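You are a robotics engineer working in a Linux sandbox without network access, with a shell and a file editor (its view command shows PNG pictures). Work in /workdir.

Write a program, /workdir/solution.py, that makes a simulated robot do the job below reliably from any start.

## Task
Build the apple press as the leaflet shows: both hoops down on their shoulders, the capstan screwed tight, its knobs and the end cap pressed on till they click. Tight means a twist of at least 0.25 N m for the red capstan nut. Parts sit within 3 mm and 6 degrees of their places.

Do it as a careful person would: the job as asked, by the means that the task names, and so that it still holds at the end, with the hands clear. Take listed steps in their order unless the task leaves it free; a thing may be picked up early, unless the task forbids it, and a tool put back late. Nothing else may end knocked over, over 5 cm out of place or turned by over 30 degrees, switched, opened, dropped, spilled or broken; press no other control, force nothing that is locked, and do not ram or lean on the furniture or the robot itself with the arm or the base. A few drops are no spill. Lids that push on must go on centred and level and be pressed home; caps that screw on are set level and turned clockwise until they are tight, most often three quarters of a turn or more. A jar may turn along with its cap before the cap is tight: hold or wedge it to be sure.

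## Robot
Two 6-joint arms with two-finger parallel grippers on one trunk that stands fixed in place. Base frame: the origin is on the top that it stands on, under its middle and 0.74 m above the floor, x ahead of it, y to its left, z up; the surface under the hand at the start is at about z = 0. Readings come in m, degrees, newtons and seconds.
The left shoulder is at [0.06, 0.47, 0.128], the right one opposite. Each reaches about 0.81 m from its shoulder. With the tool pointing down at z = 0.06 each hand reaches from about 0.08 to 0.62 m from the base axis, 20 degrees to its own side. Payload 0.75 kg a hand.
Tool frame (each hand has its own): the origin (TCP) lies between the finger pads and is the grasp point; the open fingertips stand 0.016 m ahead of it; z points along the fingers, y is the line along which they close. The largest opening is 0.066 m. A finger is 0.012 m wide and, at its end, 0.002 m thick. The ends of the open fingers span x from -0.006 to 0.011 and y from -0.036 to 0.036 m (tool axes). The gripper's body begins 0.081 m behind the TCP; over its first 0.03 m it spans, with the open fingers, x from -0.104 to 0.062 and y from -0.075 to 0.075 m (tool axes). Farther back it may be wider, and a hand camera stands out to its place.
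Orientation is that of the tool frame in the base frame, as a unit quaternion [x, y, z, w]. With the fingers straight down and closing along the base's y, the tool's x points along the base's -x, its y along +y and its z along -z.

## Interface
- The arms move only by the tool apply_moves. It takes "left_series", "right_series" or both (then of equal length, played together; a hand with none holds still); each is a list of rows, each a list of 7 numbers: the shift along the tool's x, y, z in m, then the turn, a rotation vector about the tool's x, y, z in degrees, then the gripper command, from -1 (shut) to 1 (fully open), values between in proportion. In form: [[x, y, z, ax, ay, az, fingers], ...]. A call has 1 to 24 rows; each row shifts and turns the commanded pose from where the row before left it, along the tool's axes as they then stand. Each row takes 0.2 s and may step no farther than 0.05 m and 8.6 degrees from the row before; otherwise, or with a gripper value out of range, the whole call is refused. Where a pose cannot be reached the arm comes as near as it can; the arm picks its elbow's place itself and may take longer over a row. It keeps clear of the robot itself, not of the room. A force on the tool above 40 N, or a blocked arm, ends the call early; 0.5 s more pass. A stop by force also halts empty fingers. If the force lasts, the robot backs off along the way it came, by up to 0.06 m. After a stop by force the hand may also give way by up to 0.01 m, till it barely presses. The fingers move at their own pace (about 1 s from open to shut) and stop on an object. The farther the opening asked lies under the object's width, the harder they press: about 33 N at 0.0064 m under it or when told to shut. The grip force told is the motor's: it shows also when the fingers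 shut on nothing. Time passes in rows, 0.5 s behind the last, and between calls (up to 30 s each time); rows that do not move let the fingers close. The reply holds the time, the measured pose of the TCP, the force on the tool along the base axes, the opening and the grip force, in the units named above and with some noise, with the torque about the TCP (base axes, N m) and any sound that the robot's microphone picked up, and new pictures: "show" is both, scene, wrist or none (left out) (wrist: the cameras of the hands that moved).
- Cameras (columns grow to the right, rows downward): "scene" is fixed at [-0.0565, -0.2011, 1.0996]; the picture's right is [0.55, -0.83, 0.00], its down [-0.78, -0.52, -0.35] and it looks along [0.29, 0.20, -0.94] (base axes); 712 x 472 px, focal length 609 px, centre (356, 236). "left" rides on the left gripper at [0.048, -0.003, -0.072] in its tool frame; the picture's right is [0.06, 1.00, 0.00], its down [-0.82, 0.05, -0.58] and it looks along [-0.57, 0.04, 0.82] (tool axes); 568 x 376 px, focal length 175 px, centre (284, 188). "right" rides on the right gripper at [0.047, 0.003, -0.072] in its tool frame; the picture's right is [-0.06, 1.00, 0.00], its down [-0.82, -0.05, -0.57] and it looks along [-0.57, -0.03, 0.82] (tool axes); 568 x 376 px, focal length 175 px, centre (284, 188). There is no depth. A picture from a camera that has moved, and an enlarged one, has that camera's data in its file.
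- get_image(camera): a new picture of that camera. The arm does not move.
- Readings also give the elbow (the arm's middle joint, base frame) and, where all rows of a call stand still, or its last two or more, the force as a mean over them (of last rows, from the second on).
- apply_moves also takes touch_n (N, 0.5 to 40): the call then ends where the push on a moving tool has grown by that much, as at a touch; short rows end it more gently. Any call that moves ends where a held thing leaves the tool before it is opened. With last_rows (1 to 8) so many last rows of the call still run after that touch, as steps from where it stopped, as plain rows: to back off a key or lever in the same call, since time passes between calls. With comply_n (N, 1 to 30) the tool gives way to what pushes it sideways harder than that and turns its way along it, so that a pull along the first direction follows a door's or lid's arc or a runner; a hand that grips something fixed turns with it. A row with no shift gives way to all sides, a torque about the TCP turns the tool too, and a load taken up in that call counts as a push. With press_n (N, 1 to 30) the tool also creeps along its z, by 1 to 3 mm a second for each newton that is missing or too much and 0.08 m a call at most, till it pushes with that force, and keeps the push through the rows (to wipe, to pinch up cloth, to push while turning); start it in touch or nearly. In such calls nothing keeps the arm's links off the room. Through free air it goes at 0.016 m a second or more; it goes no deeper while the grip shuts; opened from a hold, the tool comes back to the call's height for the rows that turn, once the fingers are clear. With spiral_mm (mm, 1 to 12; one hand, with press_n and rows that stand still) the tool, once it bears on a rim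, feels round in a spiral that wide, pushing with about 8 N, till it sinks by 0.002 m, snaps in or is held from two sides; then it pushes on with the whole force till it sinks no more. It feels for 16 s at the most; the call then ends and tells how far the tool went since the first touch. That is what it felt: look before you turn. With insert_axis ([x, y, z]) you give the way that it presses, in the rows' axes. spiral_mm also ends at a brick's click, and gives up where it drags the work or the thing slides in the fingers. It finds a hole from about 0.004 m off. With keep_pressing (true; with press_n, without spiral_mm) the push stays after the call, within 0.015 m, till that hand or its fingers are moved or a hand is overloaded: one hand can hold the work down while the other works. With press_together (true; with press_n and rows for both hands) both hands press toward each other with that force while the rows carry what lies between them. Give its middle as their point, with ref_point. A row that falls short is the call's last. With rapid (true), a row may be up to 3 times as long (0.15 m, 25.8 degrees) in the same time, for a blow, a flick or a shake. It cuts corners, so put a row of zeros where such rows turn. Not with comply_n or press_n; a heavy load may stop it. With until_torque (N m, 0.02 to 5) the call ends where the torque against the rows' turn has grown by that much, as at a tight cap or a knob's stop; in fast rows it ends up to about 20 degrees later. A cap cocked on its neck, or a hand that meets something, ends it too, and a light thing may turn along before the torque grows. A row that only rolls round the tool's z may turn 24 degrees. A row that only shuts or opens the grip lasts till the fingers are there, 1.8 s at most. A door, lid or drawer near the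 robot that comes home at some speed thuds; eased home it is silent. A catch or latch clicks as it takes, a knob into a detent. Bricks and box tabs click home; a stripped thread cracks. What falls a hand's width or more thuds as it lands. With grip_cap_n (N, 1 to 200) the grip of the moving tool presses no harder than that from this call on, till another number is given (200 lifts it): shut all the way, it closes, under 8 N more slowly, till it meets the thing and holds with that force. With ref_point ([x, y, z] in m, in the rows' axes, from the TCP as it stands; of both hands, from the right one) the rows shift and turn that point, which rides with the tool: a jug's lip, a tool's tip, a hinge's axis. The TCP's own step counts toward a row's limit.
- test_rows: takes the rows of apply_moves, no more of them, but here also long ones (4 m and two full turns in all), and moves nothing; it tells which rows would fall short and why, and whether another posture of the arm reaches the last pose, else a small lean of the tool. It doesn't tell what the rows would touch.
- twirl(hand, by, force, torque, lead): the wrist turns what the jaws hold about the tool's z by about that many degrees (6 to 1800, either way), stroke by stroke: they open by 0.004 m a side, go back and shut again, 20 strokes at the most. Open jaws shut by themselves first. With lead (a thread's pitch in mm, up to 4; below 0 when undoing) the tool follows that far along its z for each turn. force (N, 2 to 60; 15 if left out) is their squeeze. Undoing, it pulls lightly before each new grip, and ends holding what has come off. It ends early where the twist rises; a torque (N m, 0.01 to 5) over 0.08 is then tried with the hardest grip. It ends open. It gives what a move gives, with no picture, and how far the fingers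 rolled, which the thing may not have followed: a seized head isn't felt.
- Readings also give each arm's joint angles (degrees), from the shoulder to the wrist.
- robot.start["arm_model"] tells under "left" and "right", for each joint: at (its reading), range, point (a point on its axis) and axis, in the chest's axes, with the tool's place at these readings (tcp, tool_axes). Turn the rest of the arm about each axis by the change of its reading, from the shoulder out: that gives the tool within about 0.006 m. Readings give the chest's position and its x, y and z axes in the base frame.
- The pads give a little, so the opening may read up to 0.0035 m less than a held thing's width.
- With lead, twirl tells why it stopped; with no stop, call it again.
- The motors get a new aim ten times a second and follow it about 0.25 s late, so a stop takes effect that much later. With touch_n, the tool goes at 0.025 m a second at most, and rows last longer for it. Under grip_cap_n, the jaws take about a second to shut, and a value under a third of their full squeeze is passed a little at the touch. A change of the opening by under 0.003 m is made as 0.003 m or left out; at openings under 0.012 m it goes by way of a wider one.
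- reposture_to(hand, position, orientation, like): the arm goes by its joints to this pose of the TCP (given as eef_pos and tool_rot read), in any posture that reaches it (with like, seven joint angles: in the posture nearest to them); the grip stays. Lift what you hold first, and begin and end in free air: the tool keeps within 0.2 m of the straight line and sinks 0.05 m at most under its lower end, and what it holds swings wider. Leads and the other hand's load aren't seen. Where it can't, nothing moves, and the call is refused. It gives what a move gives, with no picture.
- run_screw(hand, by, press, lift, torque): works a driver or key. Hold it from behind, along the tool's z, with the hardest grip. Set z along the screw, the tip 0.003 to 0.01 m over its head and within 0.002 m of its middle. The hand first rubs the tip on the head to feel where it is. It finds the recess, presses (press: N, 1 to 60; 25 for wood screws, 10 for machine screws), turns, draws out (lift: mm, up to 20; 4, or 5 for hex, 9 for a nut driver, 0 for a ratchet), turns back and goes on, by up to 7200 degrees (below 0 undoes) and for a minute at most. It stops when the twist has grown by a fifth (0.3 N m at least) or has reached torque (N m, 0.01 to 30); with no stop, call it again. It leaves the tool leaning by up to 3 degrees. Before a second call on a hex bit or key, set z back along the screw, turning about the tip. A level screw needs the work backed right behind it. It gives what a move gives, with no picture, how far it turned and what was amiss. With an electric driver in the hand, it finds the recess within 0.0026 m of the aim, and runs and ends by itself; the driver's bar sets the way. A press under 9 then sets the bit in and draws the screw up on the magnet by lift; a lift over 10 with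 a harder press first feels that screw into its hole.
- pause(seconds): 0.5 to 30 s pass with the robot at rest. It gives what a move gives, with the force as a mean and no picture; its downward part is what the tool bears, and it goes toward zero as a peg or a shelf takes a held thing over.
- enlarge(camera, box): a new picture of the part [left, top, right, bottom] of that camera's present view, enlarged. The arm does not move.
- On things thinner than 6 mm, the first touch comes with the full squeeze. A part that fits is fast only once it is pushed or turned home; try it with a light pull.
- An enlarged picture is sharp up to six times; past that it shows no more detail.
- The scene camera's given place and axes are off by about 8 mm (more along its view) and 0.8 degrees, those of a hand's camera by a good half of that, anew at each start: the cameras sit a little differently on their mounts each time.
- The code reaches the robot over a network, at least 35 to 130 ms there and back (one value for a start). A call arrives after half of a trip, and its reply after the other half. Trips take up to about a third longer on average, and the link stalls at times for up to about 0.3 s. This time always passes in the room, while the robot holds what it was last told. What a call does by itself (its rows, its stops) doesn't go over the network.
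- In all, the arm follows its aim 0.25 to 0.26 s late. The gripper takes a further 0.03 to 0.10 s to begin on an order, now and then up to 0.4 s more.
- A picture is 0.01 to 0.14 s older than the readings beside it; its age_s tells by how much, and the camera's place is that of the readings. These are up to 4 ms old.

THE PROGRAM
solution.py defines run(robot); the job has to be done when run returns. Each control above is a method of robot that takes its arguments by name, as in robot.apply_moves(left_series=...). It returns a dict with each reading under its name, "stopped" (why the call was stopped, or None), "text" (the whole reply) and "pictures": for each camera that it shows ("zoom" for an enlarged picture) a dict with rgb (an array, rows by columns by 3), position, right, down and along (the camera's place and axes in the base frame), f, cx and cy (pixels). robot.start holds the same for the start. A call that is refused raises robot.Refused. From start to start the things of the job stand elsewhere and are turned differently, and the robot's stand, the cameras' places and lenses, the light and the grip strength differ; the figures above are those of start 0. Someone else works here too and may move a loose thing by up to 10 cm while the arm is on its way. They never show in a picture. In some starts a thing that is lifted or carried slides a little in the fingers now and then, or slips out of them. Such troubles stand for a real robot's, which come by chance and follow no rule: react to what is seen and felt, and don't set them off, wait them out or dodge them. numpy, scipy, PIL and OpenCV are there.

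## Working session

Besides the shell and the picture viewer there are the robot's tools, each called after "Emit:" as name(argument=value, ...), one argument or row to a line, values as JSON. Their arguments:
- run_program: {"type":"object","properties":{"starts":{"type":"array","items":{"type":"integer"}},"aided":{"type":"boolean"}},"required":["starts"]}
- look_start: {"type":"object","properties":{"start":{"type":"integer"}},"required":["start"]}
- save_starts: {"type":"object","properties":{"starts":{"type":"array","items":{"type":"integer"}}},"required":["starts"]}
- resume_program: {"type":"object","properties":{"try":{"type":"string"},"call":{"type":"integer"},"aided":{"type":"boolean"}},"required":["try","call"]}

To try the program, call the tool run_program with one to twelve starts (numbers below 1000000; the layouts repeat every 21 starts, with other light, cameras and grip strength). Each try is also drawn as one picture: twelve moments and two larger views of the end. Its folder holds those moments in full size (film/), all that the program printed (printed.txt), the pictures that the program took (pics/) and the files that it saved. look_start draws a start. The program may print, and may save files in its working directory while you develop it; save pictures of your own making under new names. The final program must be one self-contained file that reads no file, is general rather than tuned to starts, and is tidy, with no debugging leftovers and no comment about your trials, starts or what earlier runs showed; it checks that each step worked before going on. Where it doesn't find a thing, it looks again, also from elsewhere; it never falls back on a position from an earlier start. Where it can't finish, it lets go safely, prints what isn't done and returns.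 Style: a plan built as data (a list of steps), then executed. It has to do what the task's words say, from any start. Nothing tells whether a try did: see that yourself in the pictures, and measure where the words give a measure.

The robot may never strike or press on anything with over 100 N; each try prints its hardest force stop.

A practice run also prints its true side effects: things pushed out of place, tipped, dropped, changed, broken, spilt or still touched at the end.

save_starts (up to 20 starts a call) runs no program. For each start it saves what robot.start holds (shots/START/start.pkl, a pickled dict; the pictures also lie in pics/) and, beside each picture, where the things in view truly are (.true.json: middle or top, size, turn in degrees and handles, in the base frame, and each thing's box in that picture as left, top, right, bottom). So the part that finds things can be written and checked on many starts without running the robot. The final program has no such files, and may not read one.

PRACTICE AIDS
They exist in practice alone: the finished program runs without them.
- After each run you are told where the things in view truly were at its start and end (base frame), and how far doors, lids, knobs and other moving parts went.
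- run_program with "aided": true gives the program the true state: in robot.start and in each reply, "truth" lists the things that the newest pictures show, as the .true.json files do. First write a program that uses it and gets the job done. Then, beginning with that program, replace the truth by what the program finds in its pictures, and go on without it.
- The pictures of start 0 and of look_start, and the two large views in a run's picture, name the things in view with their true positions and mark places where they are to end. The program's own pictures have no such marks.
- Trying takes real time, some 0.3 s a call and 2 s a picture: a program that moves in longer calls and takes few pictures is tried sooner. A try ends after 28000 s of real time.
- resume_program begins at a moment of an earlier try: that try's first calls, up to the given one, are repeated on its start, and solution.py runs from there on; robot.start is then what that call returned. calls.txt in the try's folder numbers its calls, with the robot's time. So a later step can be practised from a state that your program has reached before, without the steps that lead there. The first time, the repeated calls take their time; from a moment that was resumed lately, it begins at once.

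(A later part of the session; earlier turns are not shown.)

```bash
cd /workdir && cat src/70_hands.py
```

```text
# ---------------------------------------------------------------- taking and putting down

DOWN = -Z
STAVES_TOP = SOLE * MM + STAVE.height


def creep(arm, pose, **options):
    """Goes slowly to a pose unless it meets something hard; gives the distance that is left."""
    arm.move(pose, 0.005, touch_n=20, **options)
    return np.linalg.norm(arm.miss(pose))


def settle(arm, pose, tolerance=0.0012, point=PAD, tries=4):
    """Goes to a pose in free air, and again as long as the arm comes to rest too far from it."""
    for _ in range(tries):
        if np.linalg.norm(arm.miss(pose, point)) > tolerance and arm.move(pose):
            raise Trouble('the hand met something')


def close_on(arm, thing, grasp):
    """Takes the open fingers from where they look at a thing to its grasp, and shuts them."""
    pose = thing.pose @ grasp.pose
    settle(arm, pose @ shift(z=-0.6 * HOVER), 0.0025, tries=2)
    for enough in (0.0018, 0.0022, 0.003, 0.004):
        if not enough < creep(arm, pose) < 0.007:
            break
    if arm.miss(pose) @ pose[:3, 2] > 0.004 or np.linalg.norm(arm.miss(pose)) > 0.006:
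        raise Trouble(f'the fingers did not get round the {thing.kind.name}')
    arm.grip(0)
    if not -0.005 < arm.opening - grasp.width < 0.003:
        arm.grip(grasp.width + APPROACH)
        raise Trouble(f'the fingers missed the {thing.kind.name}')


def draw_back(arm, way=None):
    """Draws the hand back along its fingers or else this way; it leans towards the shoulder if the arm is short."""
    tool = arm.tool()
    way, axis = -tool[:3, 2] if way is None else way, unit(np.cross(Z, arm.shoulder - tool[:3, 3]))
    poses = np.array([shift(*back * way) @ about(carry(tool, PAD), turn(lean * DEG * axis)) @ tool
                      for back in (HOVER, 0.6 * HOVER) for lean in (0, 3, 6, 10, 15, 20)])
    joints = arm.joints_for(poses)
    allowed = arm.allows(joints, -3 * DEG)
    if allowed.any():
        arm.move(poses[np.argmax(allowed * (1 + (joints[:, 2] > 31 * DEG)))], 0.009)


def let_go(arm, wider=RELEASE):
    arm.grip(arm.opening + wider + 0.001)
    arm.load = None
    draw_back(arm)


def take(cell, arm, thing, grasp):
    """Grasps a loose thing and lifts it; tells whether it was still where the grasp was planned for."""
    planned = thing.pose
    arm.fingers = min(grasp.width + APPROACH, WIDEST)
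    cell.travel(arm, planned @ grasp.pose @ shift(z=-HOVER))
    for _ in range(2):
        cell.review(cell.shoot(arm), 0.3)
        if thing not in cell.loose or np.linalg.norm(thing.pose[:3, 3] - planned[:3, 3]) > 0.02:
            return False
        if cell.sight(arm, cell.shoot(arm, thing.points, 12), thing) > DOUBTFUL:
            break
    else:
        cell.loose.remove(thing)
        return False
    if thing.kind.turns == 24 and thing.upright:
        thing.pose = frame(planned[:3, :3], thing.pose[:3, 3])
    close_on(arm, thing, grasp)
    held = inv(arm.tool()) @ thing.pose
    held[1, 3] -= (held @ grasp.pose)[1, 3]
    cell.loose.remove(thing)
    arm.load = Thing(thing.kind, held)
    if arm.move(shift(z=LIFT) @ arm.tool(), 0.007):
        raise Trouble(f'the {thing.kind.name} did not come up')
    return True


def held(arm):
    """The grasp as it turned out."""
    return Grasp(inv(arm.load.pose), arm.opening + 0.001)


def plan_pick(cell, kind, seat):
    """The journey to the seat and its first grasp; standing parts come first, and a tight squeeze last."""
    if not any(thing.kind is kind for thing in cell.loose):
        cell.take_stock(cell.survey())
    parts = [thing for thing in cell.loose if thing.kind is kind]
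    standing = [thing for thing in parts if thing.upright]
    for some, brush in ((standing, 0), (parts * (parts != standing), 0), (parts, 0.003), (parts, 0.007)):
        if some:
            journey = Journey(Ways(cell.things(), brush), cell.arms, some, seat)
            pick = journey.first_pick()
            if pick.cost < np.inf:
                return journey, pick
    raise Trouble(f'no {kind.name} was found that a hand can bring')


def fetch(cell, kind, seat):
    """Takes whichever part of this kind has the easiest way to the seat, anew if need be; gives the arm that holds it."""
    stops = 0
    for _ in range(8):
        journey, pick = plan_pick(cell, kind, seat)
        (arm, grasp), pick.thing.pose = pick.hold, pick.pose
        if take(cell, arm, pick.thing, grasp):
            cell.gauge(arm, cell.shoot(arm, load_points(arm), 12), (1.5, 4))
            journey.ways = Ways(cell.things())
            cost = journey.ways.put(arm, seat, kind, held(arm)).cost + grasp.penalty - RELAY * stops
            stop = journey.stop(arm, held(arm), cell.bench) if cost > RELAY + journey.direct.min() else Choice()
            if cost < stop.cost + RELAY:
                return arm
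            if stop.seat is None:
                raise Trouble(f'the {kind.name} lies badly in the hand')
            Placing(cell, arm, stop.seat).set_down()
            stops += 1
        else:
            arm.failures.append(arm.tool())
    raise Trouble(f'no hand got a good hold on the {kind.name}')


def put_aside(cell, arm):
    """Stands the held part on the roomiest spot of the bench that the hand can bring it to."""
    ways, kind = Ways(cell.things()), arm.load.kind
    stops, costs = bench_stops(cell.things(), kind)

    def finish(index):
        seat = Seat(cell.bench, stops[index] @ kind.twins, 0, clear=0.02)
        return Choice(costs[index] + ways.put(arm, seat, kind, held(arm)).cost, seat=seat)

    choice = cheapest(costs + bench_strains(arm, kind, held(arm), stops), finish)
    if choice.seat is None:
        raise Trouble(f'there is no place to put the {kind.name} down')
    Placing(cell, arm, choice.seat).set_down()


def load_points(arm):
    return carry(arm.tool() @ arm.load.pose, arm.load.kind.mesh.points)


class Placing:
    """Takes the part that a hand holds to its seat."""

    def __init__(self, cell, arm, seat):
        self.cell, self.arm, self.seat, self.kind = cell, arm, seat, arm.load.kind
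        self.choice = Ways(cell.things()).put(arm, seat, self.kind, held(arm))
        if self.choice.pose is None:
            raise Trouble(f'the {self.kind.name} lies badly in the hand')
        self.foot = self.kind.mesh.middle * [1, 1, 0]

    @property
    def place(self):
        return self.seat.base.pose @ self.choice.pose

    @property
    def point(self):
        """The middle of the part's foot in the tool's frame."""
        return carry(self.arm.load.pose, self.foot)

    def tool_at(self, height, x=0.0, y=0.0):
        return self.place @ shift(x, y, height) @ inv(self.arm.load.pose)

    def offset(self):
        """Where the part's foot is, seen from its place."""
        return carry(inv(self.place) @ self.arm.tool(), self.point) - self.foot

    def look(self, slack, grip_slacks):
        """Measures the held part and the base that it goes on in one picture."""
        cell, arm, base = self.cell, self.arm, self.seat.base
        picture = cell.shoot(arm, np.vstack([load_points(arm), base.points]), 4)
        if cell.gauge(arm, picture, grip_slacks) < DOUBTFUL / 2:
            raise Trouble(f'the {self.kind.name} does not show in the hand')
        if cell.sight(arm, picture, base, slack) < DOUBTFUL:
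            raise Trouble(f'the {base.kind.name} does not show where it was')

    def line_up(self, height, tolerance, x=0.0, y=0.0):
        """Brings the foot to this height over its place."""
        arm, goal = self.arm, self.tool_at(height, x, y)
        for attempt in range(5):
            off = arm.miss(goal, self.point)
            if attempt == 0 or abs(off[2]) > 0.0012 + tolerance or np.hypot(*off[:2]) > 0.004:
                if arm.move(goal, 0.008):
                    raise Trouble(f'the {self.kind.name} met something on its way')
            elif np.hypot(*off[:2]) > tolerance:
                arm.inch(self.point, off)

    def present(self):
        """Brings the part by way of its door to just above the seat's mouth."""
        x, y, z = self.choice.door
        self.cell.travel(self.arm, self.tool_at(self.seat.entry + z, x, y))
        self.look(0.006, (0.5, 2))
        if any(self.choice.door):
            self.line_up(self.seat.entry + z, 0.004, x, y)
        self.line_up(self.seat.entry, 0.002)

    def feel_in(self, aside):
        """Sets the part lightly on the mouth, this far aside, feels round and presses a little; tells whether it is in."""
        arm, mouth = self.arm, self.seat.mouth
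        self.line_up(mouth + 0.0035, 0.0006, aside.real, aside.imag)
        touch = self.tool_at(mouth - 0.0025, aside.real, aside.imag)
        arm.move(shift(*arm.miss(touch, self.point) * [0.3, 0.3, 1]) @ arm.tool(), 0.003, free=False)
        shares = np.linspace(0, 1, 22)[1:]
        spiral = aside + np.r_[0.003 * np.minimum(1.3 * shares, 8 * (1 - shares)) * np.exp(17j * shares), 0, 0]
        depths = np.r_[0.002 + 0.0035 * shares, 0.0075, 0.0095]
        poses = np.array([self.tool_at(mouth - depth, spot.real, spot.imag) for depth, spot in zip(depths, spiral)])
        arm.follow(arm.joints_for(poses), free=False)
        return self.offset()[2] < mouth - 0.0058

    def insert(self):
        """Puts the part in, and lowers it as far as the hand has room."""
        for attempt, aside in enumerate([0j, 0j, *(0.0025 * np.exp(2.5j * np.arange(5)))]):
            if attempt % 4 == 0:
                self.present()
            self.look(0.003, (0.1, 1.5))
            if self.feel_in(aside):
                break
            self.arm.move(shift(z=self.seat.entry - self.offset()[2]) @ self.arm.tool(), 0.005)
        else:
            raise Trouble(f'the {self.kind.name} did not go in')
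        if self.offset()[2] > self.choice.drop + 0.003:
            creep(self.arm, self.tool_at(self.choice.drop + 0.001), free=False)

    def drape(self):
        """Lowers a hoop round the staves, step by step, till it has passed the last ledge above its shoulders."""
        self.present()
        for height, tolerance in ((STAVES_TOP + 0.007 - self.place[2, 3], 0.0015), (self.seat.drop + 0.012, 0.0008)):
            self.look(0.003, (0.3, 1.5))
            self.line_up(height, tolerance)
        self.look(0.003, (0.3, 1.5))
        self.arm.move(self.tool_at(self.seat.drop), 0.002, free=False)

    def set_down(self):
        """Stands the part on the bench."""
        cell, arm = self.cell, self.arm
        cell.travel(arm, shift(z=self.seat.entry) @ self.tool_at(0))
        cell.gauge(arm, cell.shoot(arm, load_points(arm), 12))
        settle(arm, shift(z=0.008) @ self.tool_at(0), 0.002, tries=2)
        creep(arm, shift(z=-0.003) @ self.tool_at(0), free=False)
        off = carry(arm.tool() @ arm.load.pose, self.foot) - carry(self.place, self.foot)
        let_go(arm)
        cell.loose.append(Thing(self.kind, shift(*off[:2]) @ self.place))
```

```bash
cd /workdir && L=runs/053_start62/log.txt; grep "errors" $L | cut -c1-900; sed -n '221,234p;249,260p;500,513p;551,561p;686,696p;711,728p' $L | cut -c1-210; ls runs/053_start62/dbg | tr '\n' ' ' | cut -c1-1800
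```

```text
100 108s errors [ 0.01  0.18  0.16  0.82  0.99 -0.83] [-4.66 -1.48  0.09] [ 4.99 -5.01  0.39] [-0.13 -0.01 -0.3  -0.18  0.39 -0.05  0.12  0.06  0.07  0.09  0.36 -0.41] lag [[-0.03, -0.87, -0.42, 0.52, -0.14, -0.07], [0.37, 0.42, 0.29, 0.27, 0.07, 0.41], [-0.16, 0.02, 0.05, -0.0, 0.04, -0.12]] [-0.    0.34  0.27 -0.52  0.14  0.38] [ -3.59  -1.12 -10.11] [ 2.37  2.05 -6.48] [-0.37  0.2   0.06  0.15  0.26  0.09  0.4   0.11  0.39 -0.13 -0.06  0.24] lag [[0.0, -0.84, -0.44, 0.59, -0.14, -0.02], [0.27, 0.45, 0.35, 0.22, 0.1, 0.34], [0.0, -0.03, -0.02, 0.0, 0.07, 0.0]]
180 265s TAKE right stave [227.47 -54.83   0.  ][  0.     0.   -15.57] tool z [ 0.05  0.17 -0.98] w 0.011
181 267s   repos r n=0  p=[459.3 -80.  171.1] F=[3.5 0.8 0.1] T=[-0.01  0.03  0.01] o=19.4 
182 271s   apply r n=15  p=[228.1 -59.7 150.7] F=[1.5 2.8 0. ] T=[-0.02  0.04  0.05] o=25.4 
182 271s     miss [-1.7  -1.32  0.32] q [ 0.06 -0.27  0.29  0.18  0.13 -0.17] at [67. 10. 93.  2. 66. -9.]
183 271s review: lost [] new [] moved [7. 3. 4.] missing []
184 271s sight stave 0.67 tool moved [ 0.5   0.16 -1.99] [0.23 0.69 0.02] thing [-0.71 -0.18] -0.3
185 273s   apply r n=5  p=[230.2 -57.4 136.1] F=[1.3 2.3 0.5] T=[-0.05 -0.01  0.02] o=25.4 
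185 273s     miss [-0.6  -0.19 -0.82] q [ 0.1  -0.04  0.22 -0.09 -0.19  0.25] at [67. 11. 94.  1. 64. -9.]
186 275s   apply r n=9 {'touch_n': 20} p=[230.9 -53.2 109.5] F=[0.5 1.7 0.1] T=[-0.04 -0.02  0.  ] o=25.4 
186 275s     miss [ 0.36  0.2  -0.85] q [-0.    0.17 -0.09 -0.08  0.02  0.03] at [67. 14. 96.  2. 59. -9.]
187 276s   apply r n=1  p=[231.5 -52.1 115.1] F=[0.18 0.26 1.85] T=[-0.06 -0.02  0.03] o=0.0 
188 278s   apply r n=1  p=[231.4 -53.2 114.2] F=[-0.4  -0.79  1.03] T=[ 0.05 -0.02  0.01] o=25.0 
188 278s PRINT stave 3: the fingers missed the stave
188 278s ===== clearing
216 299s   repos r n=0  p=[238.    4.7 155.2] F=[-2.2 -3.9 -1.9] T=[ 0.05 -0.03 -0.01] o=25.0 
217 301s   apply r n=7  p=[249.2   5.4 152.3] F=[-0.3 -0.7 -0.4] T=[ 0.06 -0.04 -0.03] o=25.0 
217 301s     miss [0.28 0.27 0.75] q [-0.05  0.1  -0.31  0.07  0.23  0.05] at [ 68.  31.  59.   1.  88. 148.]
218 301s review: lost [] new [] moved [3. 2. 2.] missing []
219 301s sight stave 0.63 tool moved [-0.84 -1.26 -1.62] [ 1.86 -1.41  0.  ] thing [1.2  1.82] 0.0
220 303s   apply r n=5  p=[252.2   7.7 136.8] F=[3.  4.6 0.2] T=[-0.03  0.05  0.02] o=25.0 
220 303s     miss [-0.67 -1.56 -0.24] q [ 0.02 -0.2   0.39 -0.05  0.07  0.19] at [ 68.  34.  58.   1.  89. 147.]
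221 306s   apply r n=9 {'touch_n': 20} p=[251.5   5.8 110.3] F=[ 0.2 -1.4 -1.1] T=[ 0.04 -0.03  0.01] o=25.0 
221 306s     miss [-0.52 -0.22 -0.83] q [-0.01 -0.13  0.38  0.13 -0.31 -0.23] at [ 68.  34.  62.   1.  85. 148.]
222 307s   apply r n=1  p=[252.2   7.3 115.4] F=[-0.2   0.07  1.05] T=[ 0.06 -0.07  0.01] o=0.0 
223 308s   apply r n=1  p=[252.1   7.6 114.9] F=[0.99 1.27 1.14] T=[-0.06  0.   -0.02] o=25.0 
223 308s PRINT stave 3: the fingers missed the stave
372 546s     miss [ 1.17 -0.72 -2.2 ] q [ 0.34  0.35  0.16 -0.07 -0.06  0.5 ] at [-25. -22. 101.   0. 101.  -1.]
373 546s   repos r n=0  p=[ 274.6 -570.   287.7] F=[-0.8 -0.2 -1. ] T=[-0.04 -0.05  0.04] o=19.3 
374 552s   apply r n=24  p=[156.9 -31.4  75.3] F=[-0.1 -4.9  0.1] T=[-0.09  0.01  0.01] o=46.3 
375 553s   apply r n=2  p=[157.  -31.   75.3] F=[-0.8  1.3  0. ] T=[0.01 0.06 0.  ] o=46.3 
375 553s     miss [ 2.   -2.13 -1.27] q [-0.27  0.15  0.06  0.01  0.35 -0.02] at [ 86.  23.  89. -20.  70. 107.]
376 553s review: lost [] new [] moved [12.] missing []
377 553s sight stave 0.74 tool moved [ 0.23 -0.19 -0.65] [ 0.31  0.01 -0.  ] thing [-0.33  0.25] -0.0
378 555s   apply r n=5  p=[157.4 -25.   57.3] F=[-0.5 -0.4 -0.9] T=[ 0.07 -0.07  0.02] o=46.3 
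378 555s     miss [-0.58 -0.01  0.51] q [ 0.08 -0.09  0.04 -0.01  0.01 -0.2 ] at [ 86.  26.  88. -20.  70. 108.]
379 558s   apply r n=9 {'touch_n': 20} p=[167.  -26.3  33.5] F=[0.1 2.9 0.3] T=[-0.04  0.08  0.  ] o=46.3 
379 558s     miss [-1.06 -0.93 -1.08] q [ 0.1  -0.03  0.27  0.04 -0.12  0.18] at [ 85.  28.  90. -21.  66. 108.]
380 559s   apply r n=1  p=[167.5 -25.4  34. ] F=[0.16 2.69 0.91] T=[-0.04 -0.02  0.  ] o=0.0 
381 561s   apply r n=1  p=[168.  -25.2  34.2] F=[ 0.13 -0.37  0.28] T=[-0.04  0.05  0.02] o=46.4 
381 561s PRINT stave 7: the fingers missed the stave
442 613s review: lost [] new [] moved [10.] missing []
443 613s sight stave 0.75 tool moved [ 0.25 -0.22 -0.76] [ 0.43  0.03 -0.  ] thing [-0.35  0.35] 0.0
444 615s   apply r n=5  p=[159.7 -20.5  57.2] F=[ 0.1 -2.7 -0.4] T=[ 0.07  0.   -0.04] o=46.1 
444 615s     miss [0.01 1.52 0.82] q [ 0.    0.04 -0.26  0.03 -0.05 -0.05] at [ 86.  28.  85. -20.  73. 111.]
445 618s   apply r n=9 {'touch_n': 20} p=[168.8 -20.6  31.3] F=[ 0.2  1.9 -1.2] T=[ 0.03 -0.03  0.02] o=46.1 
445 618s     miss [-0.15 -1.34  1.36] q [ 0.04 -0.43  0.48 -0.12 -0.15  0.2 ] at [ 84.  31.  86. -20.  68. 111.]
446 619s   apply r n=4 {'touch_n': 20} p=[169.  -22.7  33.2] F=[-0.1 -1.   0.1] T=[ 0.04  0.04 -0.01] o=46.1 
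446 619s     miss [-0.33  0.74 -0.57] q [ 0.06  0.19 -0.2  -0.01  0.06  0.2 ] at [ 84.  30.  87. -20.  68. 111.]
447 621s   apply r n=1  p=[169.  -22.7  34. ] F=[ 0.01 -1.03 -0.42] T=[-0.02 -0.04 -0.03] o=0.0 
448 622s   apply r n=1  p=[169.4 -22.3  34.1] F=[-0.06 -0.95 -0.48] T=[0.05 0.08 0.02] o=46.1 
448 622s PRINT stave 7: the fingers missed the stave
558 764s     miss [-1.24 -3.04 -2.59] q [0.12 0.08 0.38 0.12 0.39 0.21] at [ 83.  31.  85. -45.  63. -77.]
559 764s review: lost [] new [] moved [5. 5.] missing []
560 764s sight stave 0.72 tool moved [ 0.15 -0.   -2.22] [ 0.   -0.41 -0.  ] thing [-0.21 -0.  ] 0.0
561 764s   repos r n=0  p=[245.4   9.   63.9] F=[-0.7 -4.3 -0.1] T=[0.01 0.03 0.05] o=46.4 
562 766s   apply r n=5  p=[260.7   5.8  49.2] F=[ 0.3 -1.7  0.4] T=[-0.06  0.03 -0.05] o=46.4 
562 766s     miss [-0.38  0.29  0.39] q [-0.02  0.04 -0.28  0.4   0.22  0.26] at [ 81.  33.  86. -45.  61. -78.]
563 769s   apply r n=9 {'touch_n': 20} p=[278.2   8.5  29.1] F=[-0.5 -0.9 -0.2] T=[0.01 0.04 0.07] o=46.4 
563 769s     miss [-0.32 -1.68 -0.12] q [ 0.05 -0.31  0.71 -0.42 -0.31  0.45] at [ 79.  36.  85. -46.  58. -78.]
564 770s   apply r n=1  p=[278.6   8.5  29.4] F=[ 0.32  0.83 -0.1 ] T=[0.   0.02 0.01] o=0.0 
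565 771s   apply r n=1  p=[278.6   8.2  29.5] F=[0.09 0.2  0.06] T=[0.03 0.02 0.03] o=46.3 
565 771s PRINT stave 8: the fingers missed the stave
593 796s review: lost [] new [] moved [1. 0.] missing []
594 796s sight stave 0.76 tool moved [ 0.01  0.02 -0.1 ] [-0.02 -0.06 -0.  ] thing [-0.02 -0.04] 0.0
595 798s   apply l n=5  p=[256.5   4.3  37.4] F=[ 0.   0.1 -0.2] T=[ 0.   -0.09  0.04] o=45.7 
595 798s     miss [ 1.26 -0.32  0.63] q [-0.12 -0.01 -0.08 -0.11 -0.06 -0.04] at [ 82.  33.  89. -47.  60. -72.]
596 801s   apply l n=9 {'touch_n': 20} p=[274.5   3.2  18.2] F=[-0.2 -0.3  0.6] T=[0.08 0.03 0.02] o=45.7 
596 801s     miss [ 0.5   1.09 -0.91] q [-0.05  0.08  0.1  -0.09  0.09  0.08] at [ 80.  35.  89. -49.  57. -72.]
597 802s   apply l n=1  p=[275.    3.6  18.7] F=[0.11 0.9  0.25] T=[ 0.01 -0.1   0.05] o=31.0 
598 804s   apply l n=9  p=[272.7   6.6  45.6] F=[-1.   1.  -3.6] T=[0.   0.13 0.  ] o=31.0 
598 804s     miss [ 2.74 -2.87  8.31] q [-0.11 -0.56 -0.51 -0.5   0.15  0.1 ] at [ 80.  32.  88. -46.  61. -76.]
599 804s gauge stave 0.63 [-1.1   0.12  1.09][-0.05 -9.36  0.1 ]
599 804s PRINT stave 8: the stave lies badly in the hand
599 804s ===== clearing
600 805s   repos l n=0  p=[272.7   6.4  45.8] F=[-0.4  0.3 -0.5] T=[ 0.01 -0.01 -0.04] o=31.0 
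601 807s   apply l n=8  p=[273.2   7.2  90.6] F=[ 0.2  1.6 -1.3] T=[-0.06 -0.03 -0.02] o=31.0 
601 807s     miss [ 0.  -0.5  0.6] q [-0.    0.05 -0.22  0.1   0.14  0.13] at [ 80.  28.  85. -44.  65. -81.]
601 807s PRINT stave 8: there is no place to put the stave down
601 807s ===== clearing
602 808s   repos l n=0  p=[273.2   7.1  90.7] F=[-0.6  0.5 -0.9] T=[ 0.03 -0.02 -0.01] o=31.0 
0100_review.jpg 0104_review.jpg 0105_sight.jpg 0111_gauge.jpg 0114_gauge.jpg 0114_sight.jpg 0116_gauge.jpg 0116_sight.jpg 0129_examine.jpg 0129_sight.jpg 0136_review.jpg 0137_sight.jpg 0142_gauge.jpg 0145_gauge.jpg 0145_sight.jpg 0147_gauge.jpg 0147_sight.jpg 0155_examine.jpg 0155_sight.jpg 0158_review.jpg 0159_sight.jpg 0164_gauge.jpg 0167_gauge.jpg 0167_sight.jpg 0169_gauge.jpg 0169_sight.jpg 0180_examine.jpg 0180_sight.jpg 0183_review.jpg 0184_sight.jpg 0194_snap.jpg 0211_review.jpg 0215_review.jpg 0218_review.jpg 0219_sight.jpg 0230_snap.jpg 0247_review.jpg 0250_review.jpg 0251_sight.jpg 0257_gauge.jpg 0261_gauge.jpg 0274_review.jpg 0275_sight.jpg 0280_gauge.jpg 0283_gauge.jpg 0283_sight.jpg 0286_gauge.jpg 0286_sight.jpg 0293_examine.jpg 0293_sight.jpg 0296_review.jpg 0297_sight.jpg 0302_gauge.jpg 0305_gauge.jpg 0305_sight.jpg 0308_gauge.jpg 0308_sight.jpg 0315_examine.jpg 0315_sight.jpg 0321_review.jpg 0322_sight.jpg 0327_gauge.jpg 0331_gauge.jpg 0331_sight.jpg 0334_gauge.jpg 0334_sight.jpg 0342_examine.jpg 0342_sight.jpg 0345_review.jpg 0346_sight.jpg 0351_gauge.jpg 0355_gauge.jpg 0355_sight.jpg 0359_gauge.jpg 0359_sight.jpg 0369_examine.jpg 0369_sight.jpg 0376_review.jpg 0377_sight.jpg 0388_snap.jpg 0405_review.jpg 0409_review.jpg 0410_sight.jpg 0421_snap.jpg 0438_review.jpg 0442_review.jpg 0443_sight.jpg 0455_snap.jpg 0472_review.jpg 0476_review.jpg 0477_sight.jpg 0488_snap.jpg 0505_review.jpg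 0509_review.jpg 0510_sight.jpg 0515_gauge.jpg 0519_gauge.jpg 0526_review.jpg 0527_sight.jpg 0533_gauge.jpg 0536_gauge.jpg 0536_sight.jpg 0542_gauge.jpg 0542_sight.jpg 0552_examine.jpg 0552_sight.jpg 0559_review.jpg 0560_sight.jpg 0572_snap.jpg 0589_review.jpg 0593_review.jpg 0594_sight.jpg 0599_gauge.jpg 
```

```bash
cd /workdir && cat src/60_cell.py
```

```text
# ---------------------------------------------------------------- knowing where things are

PAN_VIEWS = ((0, 0.22, 0.24, 0), (35, 0.2, 0.2, 70), (35, 0.09, 0.25, 140), (0, 0.06, 0.24, -30), (-40, 0.1, 0.25, -140),
             (-35, 0.2, 0.21, -70), (0, 0.3, 0.19, 30), (10, 0.12, 0.3, 0))     # bearing, distance, height, spin
ERROR_SPREADS = np.r_[[0.05] * 6, [0.005] * 3, [0.008] * 3, [0.004] * 3, [0.015] * 12]
NUDGE_SPREADS = np.array([0.0025] * 3 + [0.007] * 3)
SEAT_SPREADS = [0.0012, 0.0012, 0.003, 0.04, 0.04, 0.1]
MARKS = (SILVER_HOOP, BLOCK, WASHER, CAPSTAN)
GRIP_SPREADS = np.array([0.002, 0.0006, 0.002, 0.02, 0.06, 0.02])


def facing(point, place, spin):
    """The tool's pose at a place from which the hand's camera sees the point just above the fingers."""
    way = unit(point - place)
    return shift(*place) @ turn(np.arctan2(way[1], way[0]) * Z) @ turn(np.arccos(way[2]) * Y) @ turn(spin * Z) @ turn(0.2 * Y)


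def turned_to(picture, thing):
    """The camera's pose, turned so that the thing's silhouette covers most of its colour."""
    small = picture.shrunk(min(1, 600 / picture.size[0]))
    image, corner = stamp(small, thing.kind.mesh, inv(small.pose) @ thing.pose)
    slack = np.full(2, int(0.12 * small.f))
    values = window(tints(small)[thing.kind.tint] - np.float32(0.4), corner - slack, image.shape[::-1] + 2 * slack)
    place = cv2.minMaxLoc(cv2.matchTemplate(values, image.astype(np.float32), cv2.TM_CCORR))[3]
    was = small.project(thing.middle)
    return picture.pose @ turn_onto(*(unit(np.r_[pixel - small.centre, small.f]) for pixel in (was + place - slack, was)))


def whitened(covariance, error):
    return np.linalg.solve(np.linalg.cholesky(covariance), error)


class Cell:
    """The robot, and what it knows of the things on its bench."""

    def __init__(self, robot):
        self.robot = robot
        self.arms = [Arm(robot, 'left'), Arm(robot, 'right')]
        self.bench = Thing(STAND, np.eye(4))
        self.fixed, self.built, self.loose = [self.bench], [], []
        self.pan = None
        self.askew = np.eye(4)      # from the scene camera's given pose to its true one
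        self.gain = gain_for(Picture(robot.start['pictures']['scene']))

    def things(self):
        return self.fixed + [self.pan] * bool(self.pan) + self.built + self.loose

    def missing(self, least=SURE):
        """The kinds of the parts whose places aren't known that surely, one entry for each part."""
        known = [thing.kind for thing in self.built + self.loose if thing.rating > least]
        known += [arm.load.kind for arm in self.arms if arm.load]
        return [kind for kind in LOOSE for _ in range(kind.count - known.count(kind))]

    def displace(self, thing, move):
        for moved in [thing] + self.built * (thing is self.pan):
            moved.pose = move @ moved.pose

    # moving

    def travel(self, arm, pose):
        """Takes a tool round all that is in its way to a pose, the other arm being parked first; with None, it parks."""
        other = self.arms[self.arms[0] is arm]
        if pose is not None:
            self.park(other)
        arm.nudge, arm.sighted = np.eye(4), None
        arm.anchor()
        middles, radii = arm_spheres(other, other.joints, other.opening, other.load)
        shell = middles[0, :, None] + radii[:, None, None] * unit(np.array(list(itertools.product((-1, 0, 1), repeat=3))))
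        space, goal = Space(self.things(), [shell.reshape(-1, 3)]), PARKED if pose is None else arm.joints_for(pose)
        stopped = arm.follow(space.route(arm, goal, PARTS_TOP if self.pan else LEAFLET_TOP))
        if stopped:
            raise Trouble(f'the {arm.side} arm was stopped on its way: {stopped}')

    def park(self, arm):
        if not arm.parked:
            self.travel(arm, None)

    # pictures

    def overhead(self):
        """The scene camera's view, put together from enlarged pictures."""
        whole = self.robot.get_image(camera='scene')['pictures']['scene']['rgb']
        high, wide = whole.shape[0] // 4, whole.shape[1] // 4
        tiles, rows = [], []
        for top in range(0, 4 * high, high):
            rows.append([])
            for left in range(0, 4 * wide, wide):
                tiles.append(self.robot.enlarge(camera='scene', box=[left, top, left + wide, top + high])['pictures']['zoom'])
                ratios = (whole[top:top + high, left:left + wide] + 1.0) / (cv2.resize(tiles[-1]['rgb'], (wide, high)) + 1.0)
                rows[-1].append(np.minimum(tiles[-1]['rgb'] * np.median(ratios, axis=(0, 1)), 255).astype(np.uint8))
        picture = Picture(dict(tiles[0], rgb=np.vstack([np.hstack(row) for row in rows])), self.gain)
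        picture.pose = picture.told @ self.askew
        return picture

    def shoot(self, arm, points=None, margin=8):
        """A picture of the hand's camera, enlarged to these points or else to the view ahead of the fingers."""
        lens = arm.lens
        if points is None:
            middle, half = lens.size * [0.5, 0], lens.size * 0.36
        else:
            pixels = np.clip(lens.pixels(carry(inv(arm.camera()), points)), 0, lens.size)
            middle = (pixels.min(0) + pixels.max(0)) / 2
            half = lens.size / 2 * np.clip(((np.ptp(pixels, axis=0) + 2 * margin) / lens.size).max(), 1 / 6, 1)
        middle = np.clip(middle, half, lens.size - half)
        reply = self.robot.enlarge(camera=arm.side, box=np.r_[middle - half, middle + half].tolist())
        picture = Picture(reply['pictures']['zoom'], arm.gain)
        picture.pose, picture.doubt = arm.camera(), 0.003
        hand = inv(picture.pose) @ arm.tool()
        picture.covers = [(finger_mesh(arm.opening + 0.002 * bool(arm.load)), hand)]
        if arm.load:
            picture.covers.append((arm.load.kind.mesh, hand @ arm.load.pose))
        return picture

    def blockers(self, picture, middle, but=None):
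        back = inv(picture.pose)
        return [(thing.kind.mesh, back @ thing.pose) for thing in self.things() if thing is not but
                and thing.kind is not STAND and np.linalg.norm(thing.middle - middle) < 0.12 + thing.kind.mesh.radius]

    def sight(self, arm, picture, thing, slack=0.006, but=None):
        """Corrects the arm's pose and the thing's place by a picture of the hand's camera; gives the match's score.

        The upper parts of the press count as marks of the pan, of which they hide much.
        """
        tool, middle = arm.tool(), thing.middle
        marks = [thing] + [part for part in self.built if thing is self.pan and part is not but and part.kind in MARKS]
        targets = [(picture, mark.kind.mesh, picture.covers + self.blockers(picture, middle, mark)) for mark in marks]

        def moves(x):
            return tool @ twist(x[:6]) @ inv(tool), about(middle, flat(*x[6:]))

        def poses_of(x):
            nudge, move = moves(x)
            return [inv(nudge @ picture.pose) @ move @ mark.pose for mark in marks]

        score, best = 0.0, None
        since = 1 if arm.sighted is None else min(1, 0.2 + np.abs(arm.joints - arm.sighted).max() / (25 * DEG))
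        for wide in (slack, 0.012, 0.025):
            if score < CLEAR:
                prior = [*since * NUDGE_SPREADS, wide / 2, wide / 2, 5 * wide if thing.kind.turns < 24 else 1e-4]
                found = fit(targets, poses_of, prior, narrowing(max(picture.span(wide, marks[-1].points), 6)))
                if max(found.score, found.scores[0]) > max(score + 0.04, DOUBTFUL):
                    score, best = max(found.score, found.scores[0]), found
        if best:
            nudge, move = moves(best.x)
            arm.nudge, arm.sighted, picture.pose = nudge @ arm.nudge, arm.joints, nudge @ picture.pose
            self.displace(thing, move)
        return score

    def examine(self, arm, thing, guesses=()):
        """A built part as the hand's camera shows it: close to its pose or, if that fits clearly better, to a guess."""
        guesses = [np.eye(4), *guesses]
        points = [carry(thing.pose @ guess, thing.kind.mesh.points) for guess in guesses]
        picture = self.shoot(arm, np.vstack([self.pan.points, *points]), 4)
        self.sight(arm, picture, self.pan, 0.004, thing)
        back, reaches = inv(picture.pose), narrowing(picture.span(0.006, thing.points))
        blockers, seen = picture.covers + self.blockers(picture, thing.middle, thing), []
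        for guess in guesses:
            found = fit([(picture, thing.kind.mesh, blockers)], lambda x: [back @ thing.pose @ guess @ twist(x)],
                        SEAT_SPREADS, reaches)
            seen.append(Thing(thing.kind, thing.pose @ guess @ twist(found.x), found.score))
            seen[-1].rating *= min(1, tinted(picture, seen[-1], blockers) / 0.05)
        return max(seen, key=lambda option: option.rating + 0.06 * (option is seen[0]))

    def gauge(self, arm, picture, slacks=(1.0, 3.0)):
        """Measures how the part lies in the hand; a wider slack counts only if it fits clearly better. Gives the score."""
        load, (fingers, hand) = arm.load, picture.covers[0]
        middle = carry(arm.tool() @ load.pose, load.kind.mesh.middle)
        scale, found = picture.f / np.linalg.norm(middle - picture.pose[:3, 3]), None
        for slack in slacks:
            wider = fit([(picture, load.kind.mesh, [(fingers, hand)] + self.blockers(picture, middle))],
                        lambda x: [hand @ about(PAD, twist(x)) @ load.pose], slack * GRIP_SPREADS,
                        np.geomspace(max(slack * 0.005 * scale, 3), 3, 3))
            if found is None or wider.score > found.score + 0.09:
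                found = wider
        if found.score > DOUBTFUL:
            load.pose = about(PAD, twist(found.x)) @ load.pose
            picture.covers[1] = load.kind.mesh, hand @ load.pose
        return found.score

    # the start

    def find_fixed(self, picture):
        search = Search(picture, self.things())
        for kind, least in ((LEAFLET, 0.17), (PAN, DOUBTFUL), (RACK, DOUBTFUL)):
            if not any(thing.kind is kind for thing in self.things()):
                for thing in search.find([kind], least)[:1]:
                    if kind is PAN:
                        self.pan = thing
                    else:
                        self.fixed.append(thing)

    def find_fingers(self, arm):
        """Where the camera sits on the hand, as the fingertips show it."""
        targets = []
        for opening in (0.03, WIDEST):
            arm.grip(opening)
            arm.send([arm.aim] * 2)
            picture = self.shoot(arm, carry(arm.tool(), [[0, 0.04, 0.018], [0, -0.04, 0.018], [-0.01, 0, -0.01]]))
            targets.append((picture, finger_mesh(arm.opening, False), []))
        found = fit(targets, lambda x: [inv(twist(x) @ arm.mount)] * 2, ERROR_SPREADS[6:12], (60, 30, 12, 5))
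        arm.errors[6:12] = found.x
        return found

    def view_pan(self, arm):
        """Looks at the pan from many postures; gives the joints, the pan's pose to the camera and its covariance."""
        views, middle = [], self.pan.pose[:3, 3]
        toward, space = unit((middle - arm.shoulder) * [1, 1, 0]), Space(self.things(), floor=PARTS_TOP)
        for bearing, distance, height, spin in PAN_VIEWS:
            place = middle - distance * carry(turn(arm.sign * bearing * DEG * Z), toward) + height * Z
            pose = facing(middle + 0.04 * Z, place, arm.sign * spin * DEG)
            joints = arm.joints_for(pose)
            if arm.allows(joints, 3 * DEG) and space.gaps(arm, joints, WIDEST)[0] > 0.025:
                self.travel(arm, pose)
                picture = self.shoot(arm, self.pan.points, 22)
                seen = inv(turned_to(picture, self.pan)) @ self.pan.pose
                found = fit([(picture, PAN.mesh, picture.covers)], lambda x: [seen @ twist(x)],
                            [0.01] * 3 + [0.05] * 3, (24, 12, 6, 3))
                if found.score > SURE:
                    covariance = found.covariance + np.diag([0.2 * MM] * 3 + [0.08 * DEG] * 3) ** 2
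                    views.append((arm.joints, seen @ twist(found.x), covariance))
        return views

    def calibrate(self):
        """Finds the arms' errors and the pan's place together; tells whether the views agree."""
        mounts = [self.find_fingers(arm) for arm in self.arms]
        views = [self.view_pan(arm) for arm in self.arms]
        self.park(self.arms[1])

        def residuals(x):
            back, parts = inv(self.pan.pose @ flat(*x[-3:])), []
            for arm, errors, mount, seen in zip(self.arms, x[:-3].reshape(2, -1), mounts, views):
                cameras = arm.camera(np.array([view[0] for view in seen]), errors)
                parts += [whitened(covariance, six_of(back @ camera @ pose))
                          for camera, (_, pose, covariance) in zip(cameras, seen)]
                parts += [whitened(mount.covariance, errors[6:12] - mount.x), errors / ERROR_SPREADS]
            return np.concatenate([*parts, x[-3:] / [0.02, 0.02, 0.1]])

        if min(map(len, views)) < 4:
            return False
        guess = np.r_[self.arms[0].errors, self.arms[1].errors, 0, 0, 0]
        result = least_squares(residuals, guess, loss='soft_l1', x_scale=0.01, max_nfev=40)
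        if np.percentile(np.abs(result.fun), 90) > 4:
            return False
        self.pan.pose = self.pan.pose @ flat(*result.x[-3:])
        for arm, errors in zip(self.arms, result.x[:-3].reshape(2, -1)):
            arm.errors = errors
        return True

    def begin(self):
        """Clears the view, finds the pan and calibrates arms and cameras on it."""
        for arm in self.arms:
            self.park(arm)
        for _ in range(3):
            self.pan, self.fixed = None, self.fixed[:1]
            self.find_fixed(self.overhead())
            if self.pan and self.calibrate():
                break
        else:
            raise Trouble('the pan was not found')
        picture = self.overhead()
        start = turned_to(picture, self.pan)
        found = fit([(picture, PAN.mesh, [])], lambda x: [inv(about(self.pan.middle, twist(x)) @ start) @ self.pan.pose],
                    [0.008] * 3 + [0.014] * 3, (16, 8, 4))
        picture.pose = about(self.pan.middle, twist(found.x)) @ start
        self.askew, self.fixed = inv(picture.told) @ picture.pose, self.fixed[:1]
        self.find_fixed(picture)
        self.review(picture)
        self.take_stock(picture)

    def follow_pan(self, picture):
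        """Takes over the pan's place from the scene camera's picture, if it has been moved."""
        was, middle = self.pan.pose, self.pan.middle
        pixel = picture.pixels(carry(inv(turned_to(picture, self.pan)), middle))
        self.displace(self.pan, shift(*picture.on_plane(pixel, middle[2]) - middle))
        middle = self.pan.middle
        found = fit([(picture, PAN.mesh, self.blockers(picture, middle, self.pan))],
                    lambda x: [inv(picture.pose) @ about(middle, flat(*x)) @ self.pan.pose], [0.005, 0.005, 0.2], (40, 16, 8, 4))
        self.displace(self.pan, about(middle, flat(*found.x)))
        if found.score < DOUBTFUL or np.abs(self.pan.points - carry(was, PAN.mesh.points)).max() < 0.004:
            self.displace(self.pan, was @ inv(self.pan.pose))

    # the loose parts

    def review(self, picture, reach=np.inf):
        """Brings the loose things within reach of the camera up to date with a picture, and adds those that were missing."""
        def distance(thing):
            return np.linalg.norm(thing.middle - picture.pose[:3, 3])

        search, close = Search(picture, [thing for thing in self.things() if thing not in self.loose]), reach < np.inf
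        for thing in sorted(self.loose, key=distance):
            share = search.shows(thing)
            if distance(thing) < reach and share > 0.5:
                seen = search.confirm(thing)
                if seen.rating > DOUBTFUL:
                    thing.pose, thing.rating = seen.pose, max(seen.rating, thing.rating) + 0.08 * close
                elif share > 0.8 and (close or search.shows(thing, 'bench') > 0.5):
                    self.loose.remove(thing)
                    continue
                elif share > 0.8:
                    thing.rating = min(thing.rating, SURE)
            search.accept(thing)
        self.loose += search.find(self.missing())
        for kind in LOOSE:
            rivals = sorted((thing for thing in self.loose if thing.kind is kind), key=lambda thing: -thing.rating)
            used = [thing.kind for thing in self.built + [arm.load for arm in self.arms if arm.load]].count(kind)
            for thing in rivals[kind.count - used:]:
                self.loose.remove(thing)

    def look_at(self, point):
        """Turns the camera of the nearer free hand that can do it to a place; gives its arm, if there is one."""
        space = Space(self.things(), floor=PARTS_TOP)
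        for arm in sorted(self.arms, key=lambda arm: np.linalg.norm(arm.shoulder - point)):
            toward = unit((point - arm.shoulder) * [1, 1, 0])
            for back, height in ((0.02, 0.19), (0.08, 0.19), (0.15, 0.2), (0.05, 0.25), (-0.05, 0.22), (0.22, 0.22)):
                pose = facing(point, point - back * toward + height * Z, 0) @ turn(0.15 * Y)
                if not arm.load and strain(arm, pose) < np.inf and space.gaps(arm, arm.joints_for(pose), WIDEST)[0] > 0.025:
                    arm.fingers = WIDEST
                    self.travel(arm, pose)
                    return arm
        return None

    def inspect(self, point):
        arm = self.look_at(point)
        if arm:
            self.review(self.shoot(arm), 0.4)

    def survey(self):
        """Finds the pan and the loose parts anew from above; gives the picture."""
        for arm in self.arms:
            self.park(arm)
        picture = self.overhead()
        self.follow_pan(picture)
        self.review(picture)
        return picture

    def take_stock(self, picture):
        """Lets the hands look for the parts that were hidden or unclear in this picture from above."""
        spots = np.array([(x, y, 0) for x in np.arange(0.04, 0.6, 0.17) for y in np.arange(-0.42, 0.45, 0.21)])
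        for thing in [thing for thing in self.loose if thing.rating <= SURE]:
            if thing in self.loose and thing.rating <= SURE:
                self.inspect(thing.middle * [1, 1, 0])
        racks = [thing.pose[:3, 3] for thing in self.fixed if thing.kind is RACK and STAVE in self.missing(0)]
        bench = cv2.blur(cv2.dilate(tints(picture.shrunk(0.1))['bench'].astype(np.float32), disc(4)), (25, 25))
        pixels = picture.project(spots)
        clear = picture.sample(bench, 0.1 * pixels[None])[0] * picture.inside(pixels, 100)
        for point in racks + list(spots[np.argsort(clear - 0.3 * (spots[:, 1] > 0) + 0.3 * spots[:, 0])]):
            if self.missing(0):
                self.inspect(point)
```

```bash
cd /workdir && wc -l src/* && ls runs | tail -30
```

```text
    86 src/00_head.py
    77 src/10_mesh.py
   198 src/20_fit.py
   186 src/25_parts.py
   243 src/30_arm.py
   210 src/40_find.py
   109 src/50_space.py
   229 src/55_ways.py
   350 src/60_cell.py
   242 src/70_hands.py
   103 src/72_push.py
    96 src/75_screw.py
   129 src/80_plan.py
  2258 total
043_start21
044_start21
045_start21
046_start21
047_start21
048_start21
049_start0
049_start21
049_start22
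049_start26
049_start36
049_start6
050_start0
050_start21
050_start36
050_start6
051_start21
052_start21
053_start50
053_start51
053_start52
053_start53
053_start54
053_start55
053_start56
053_start57
053_start59
053_start60
053_start61
053_start62
```

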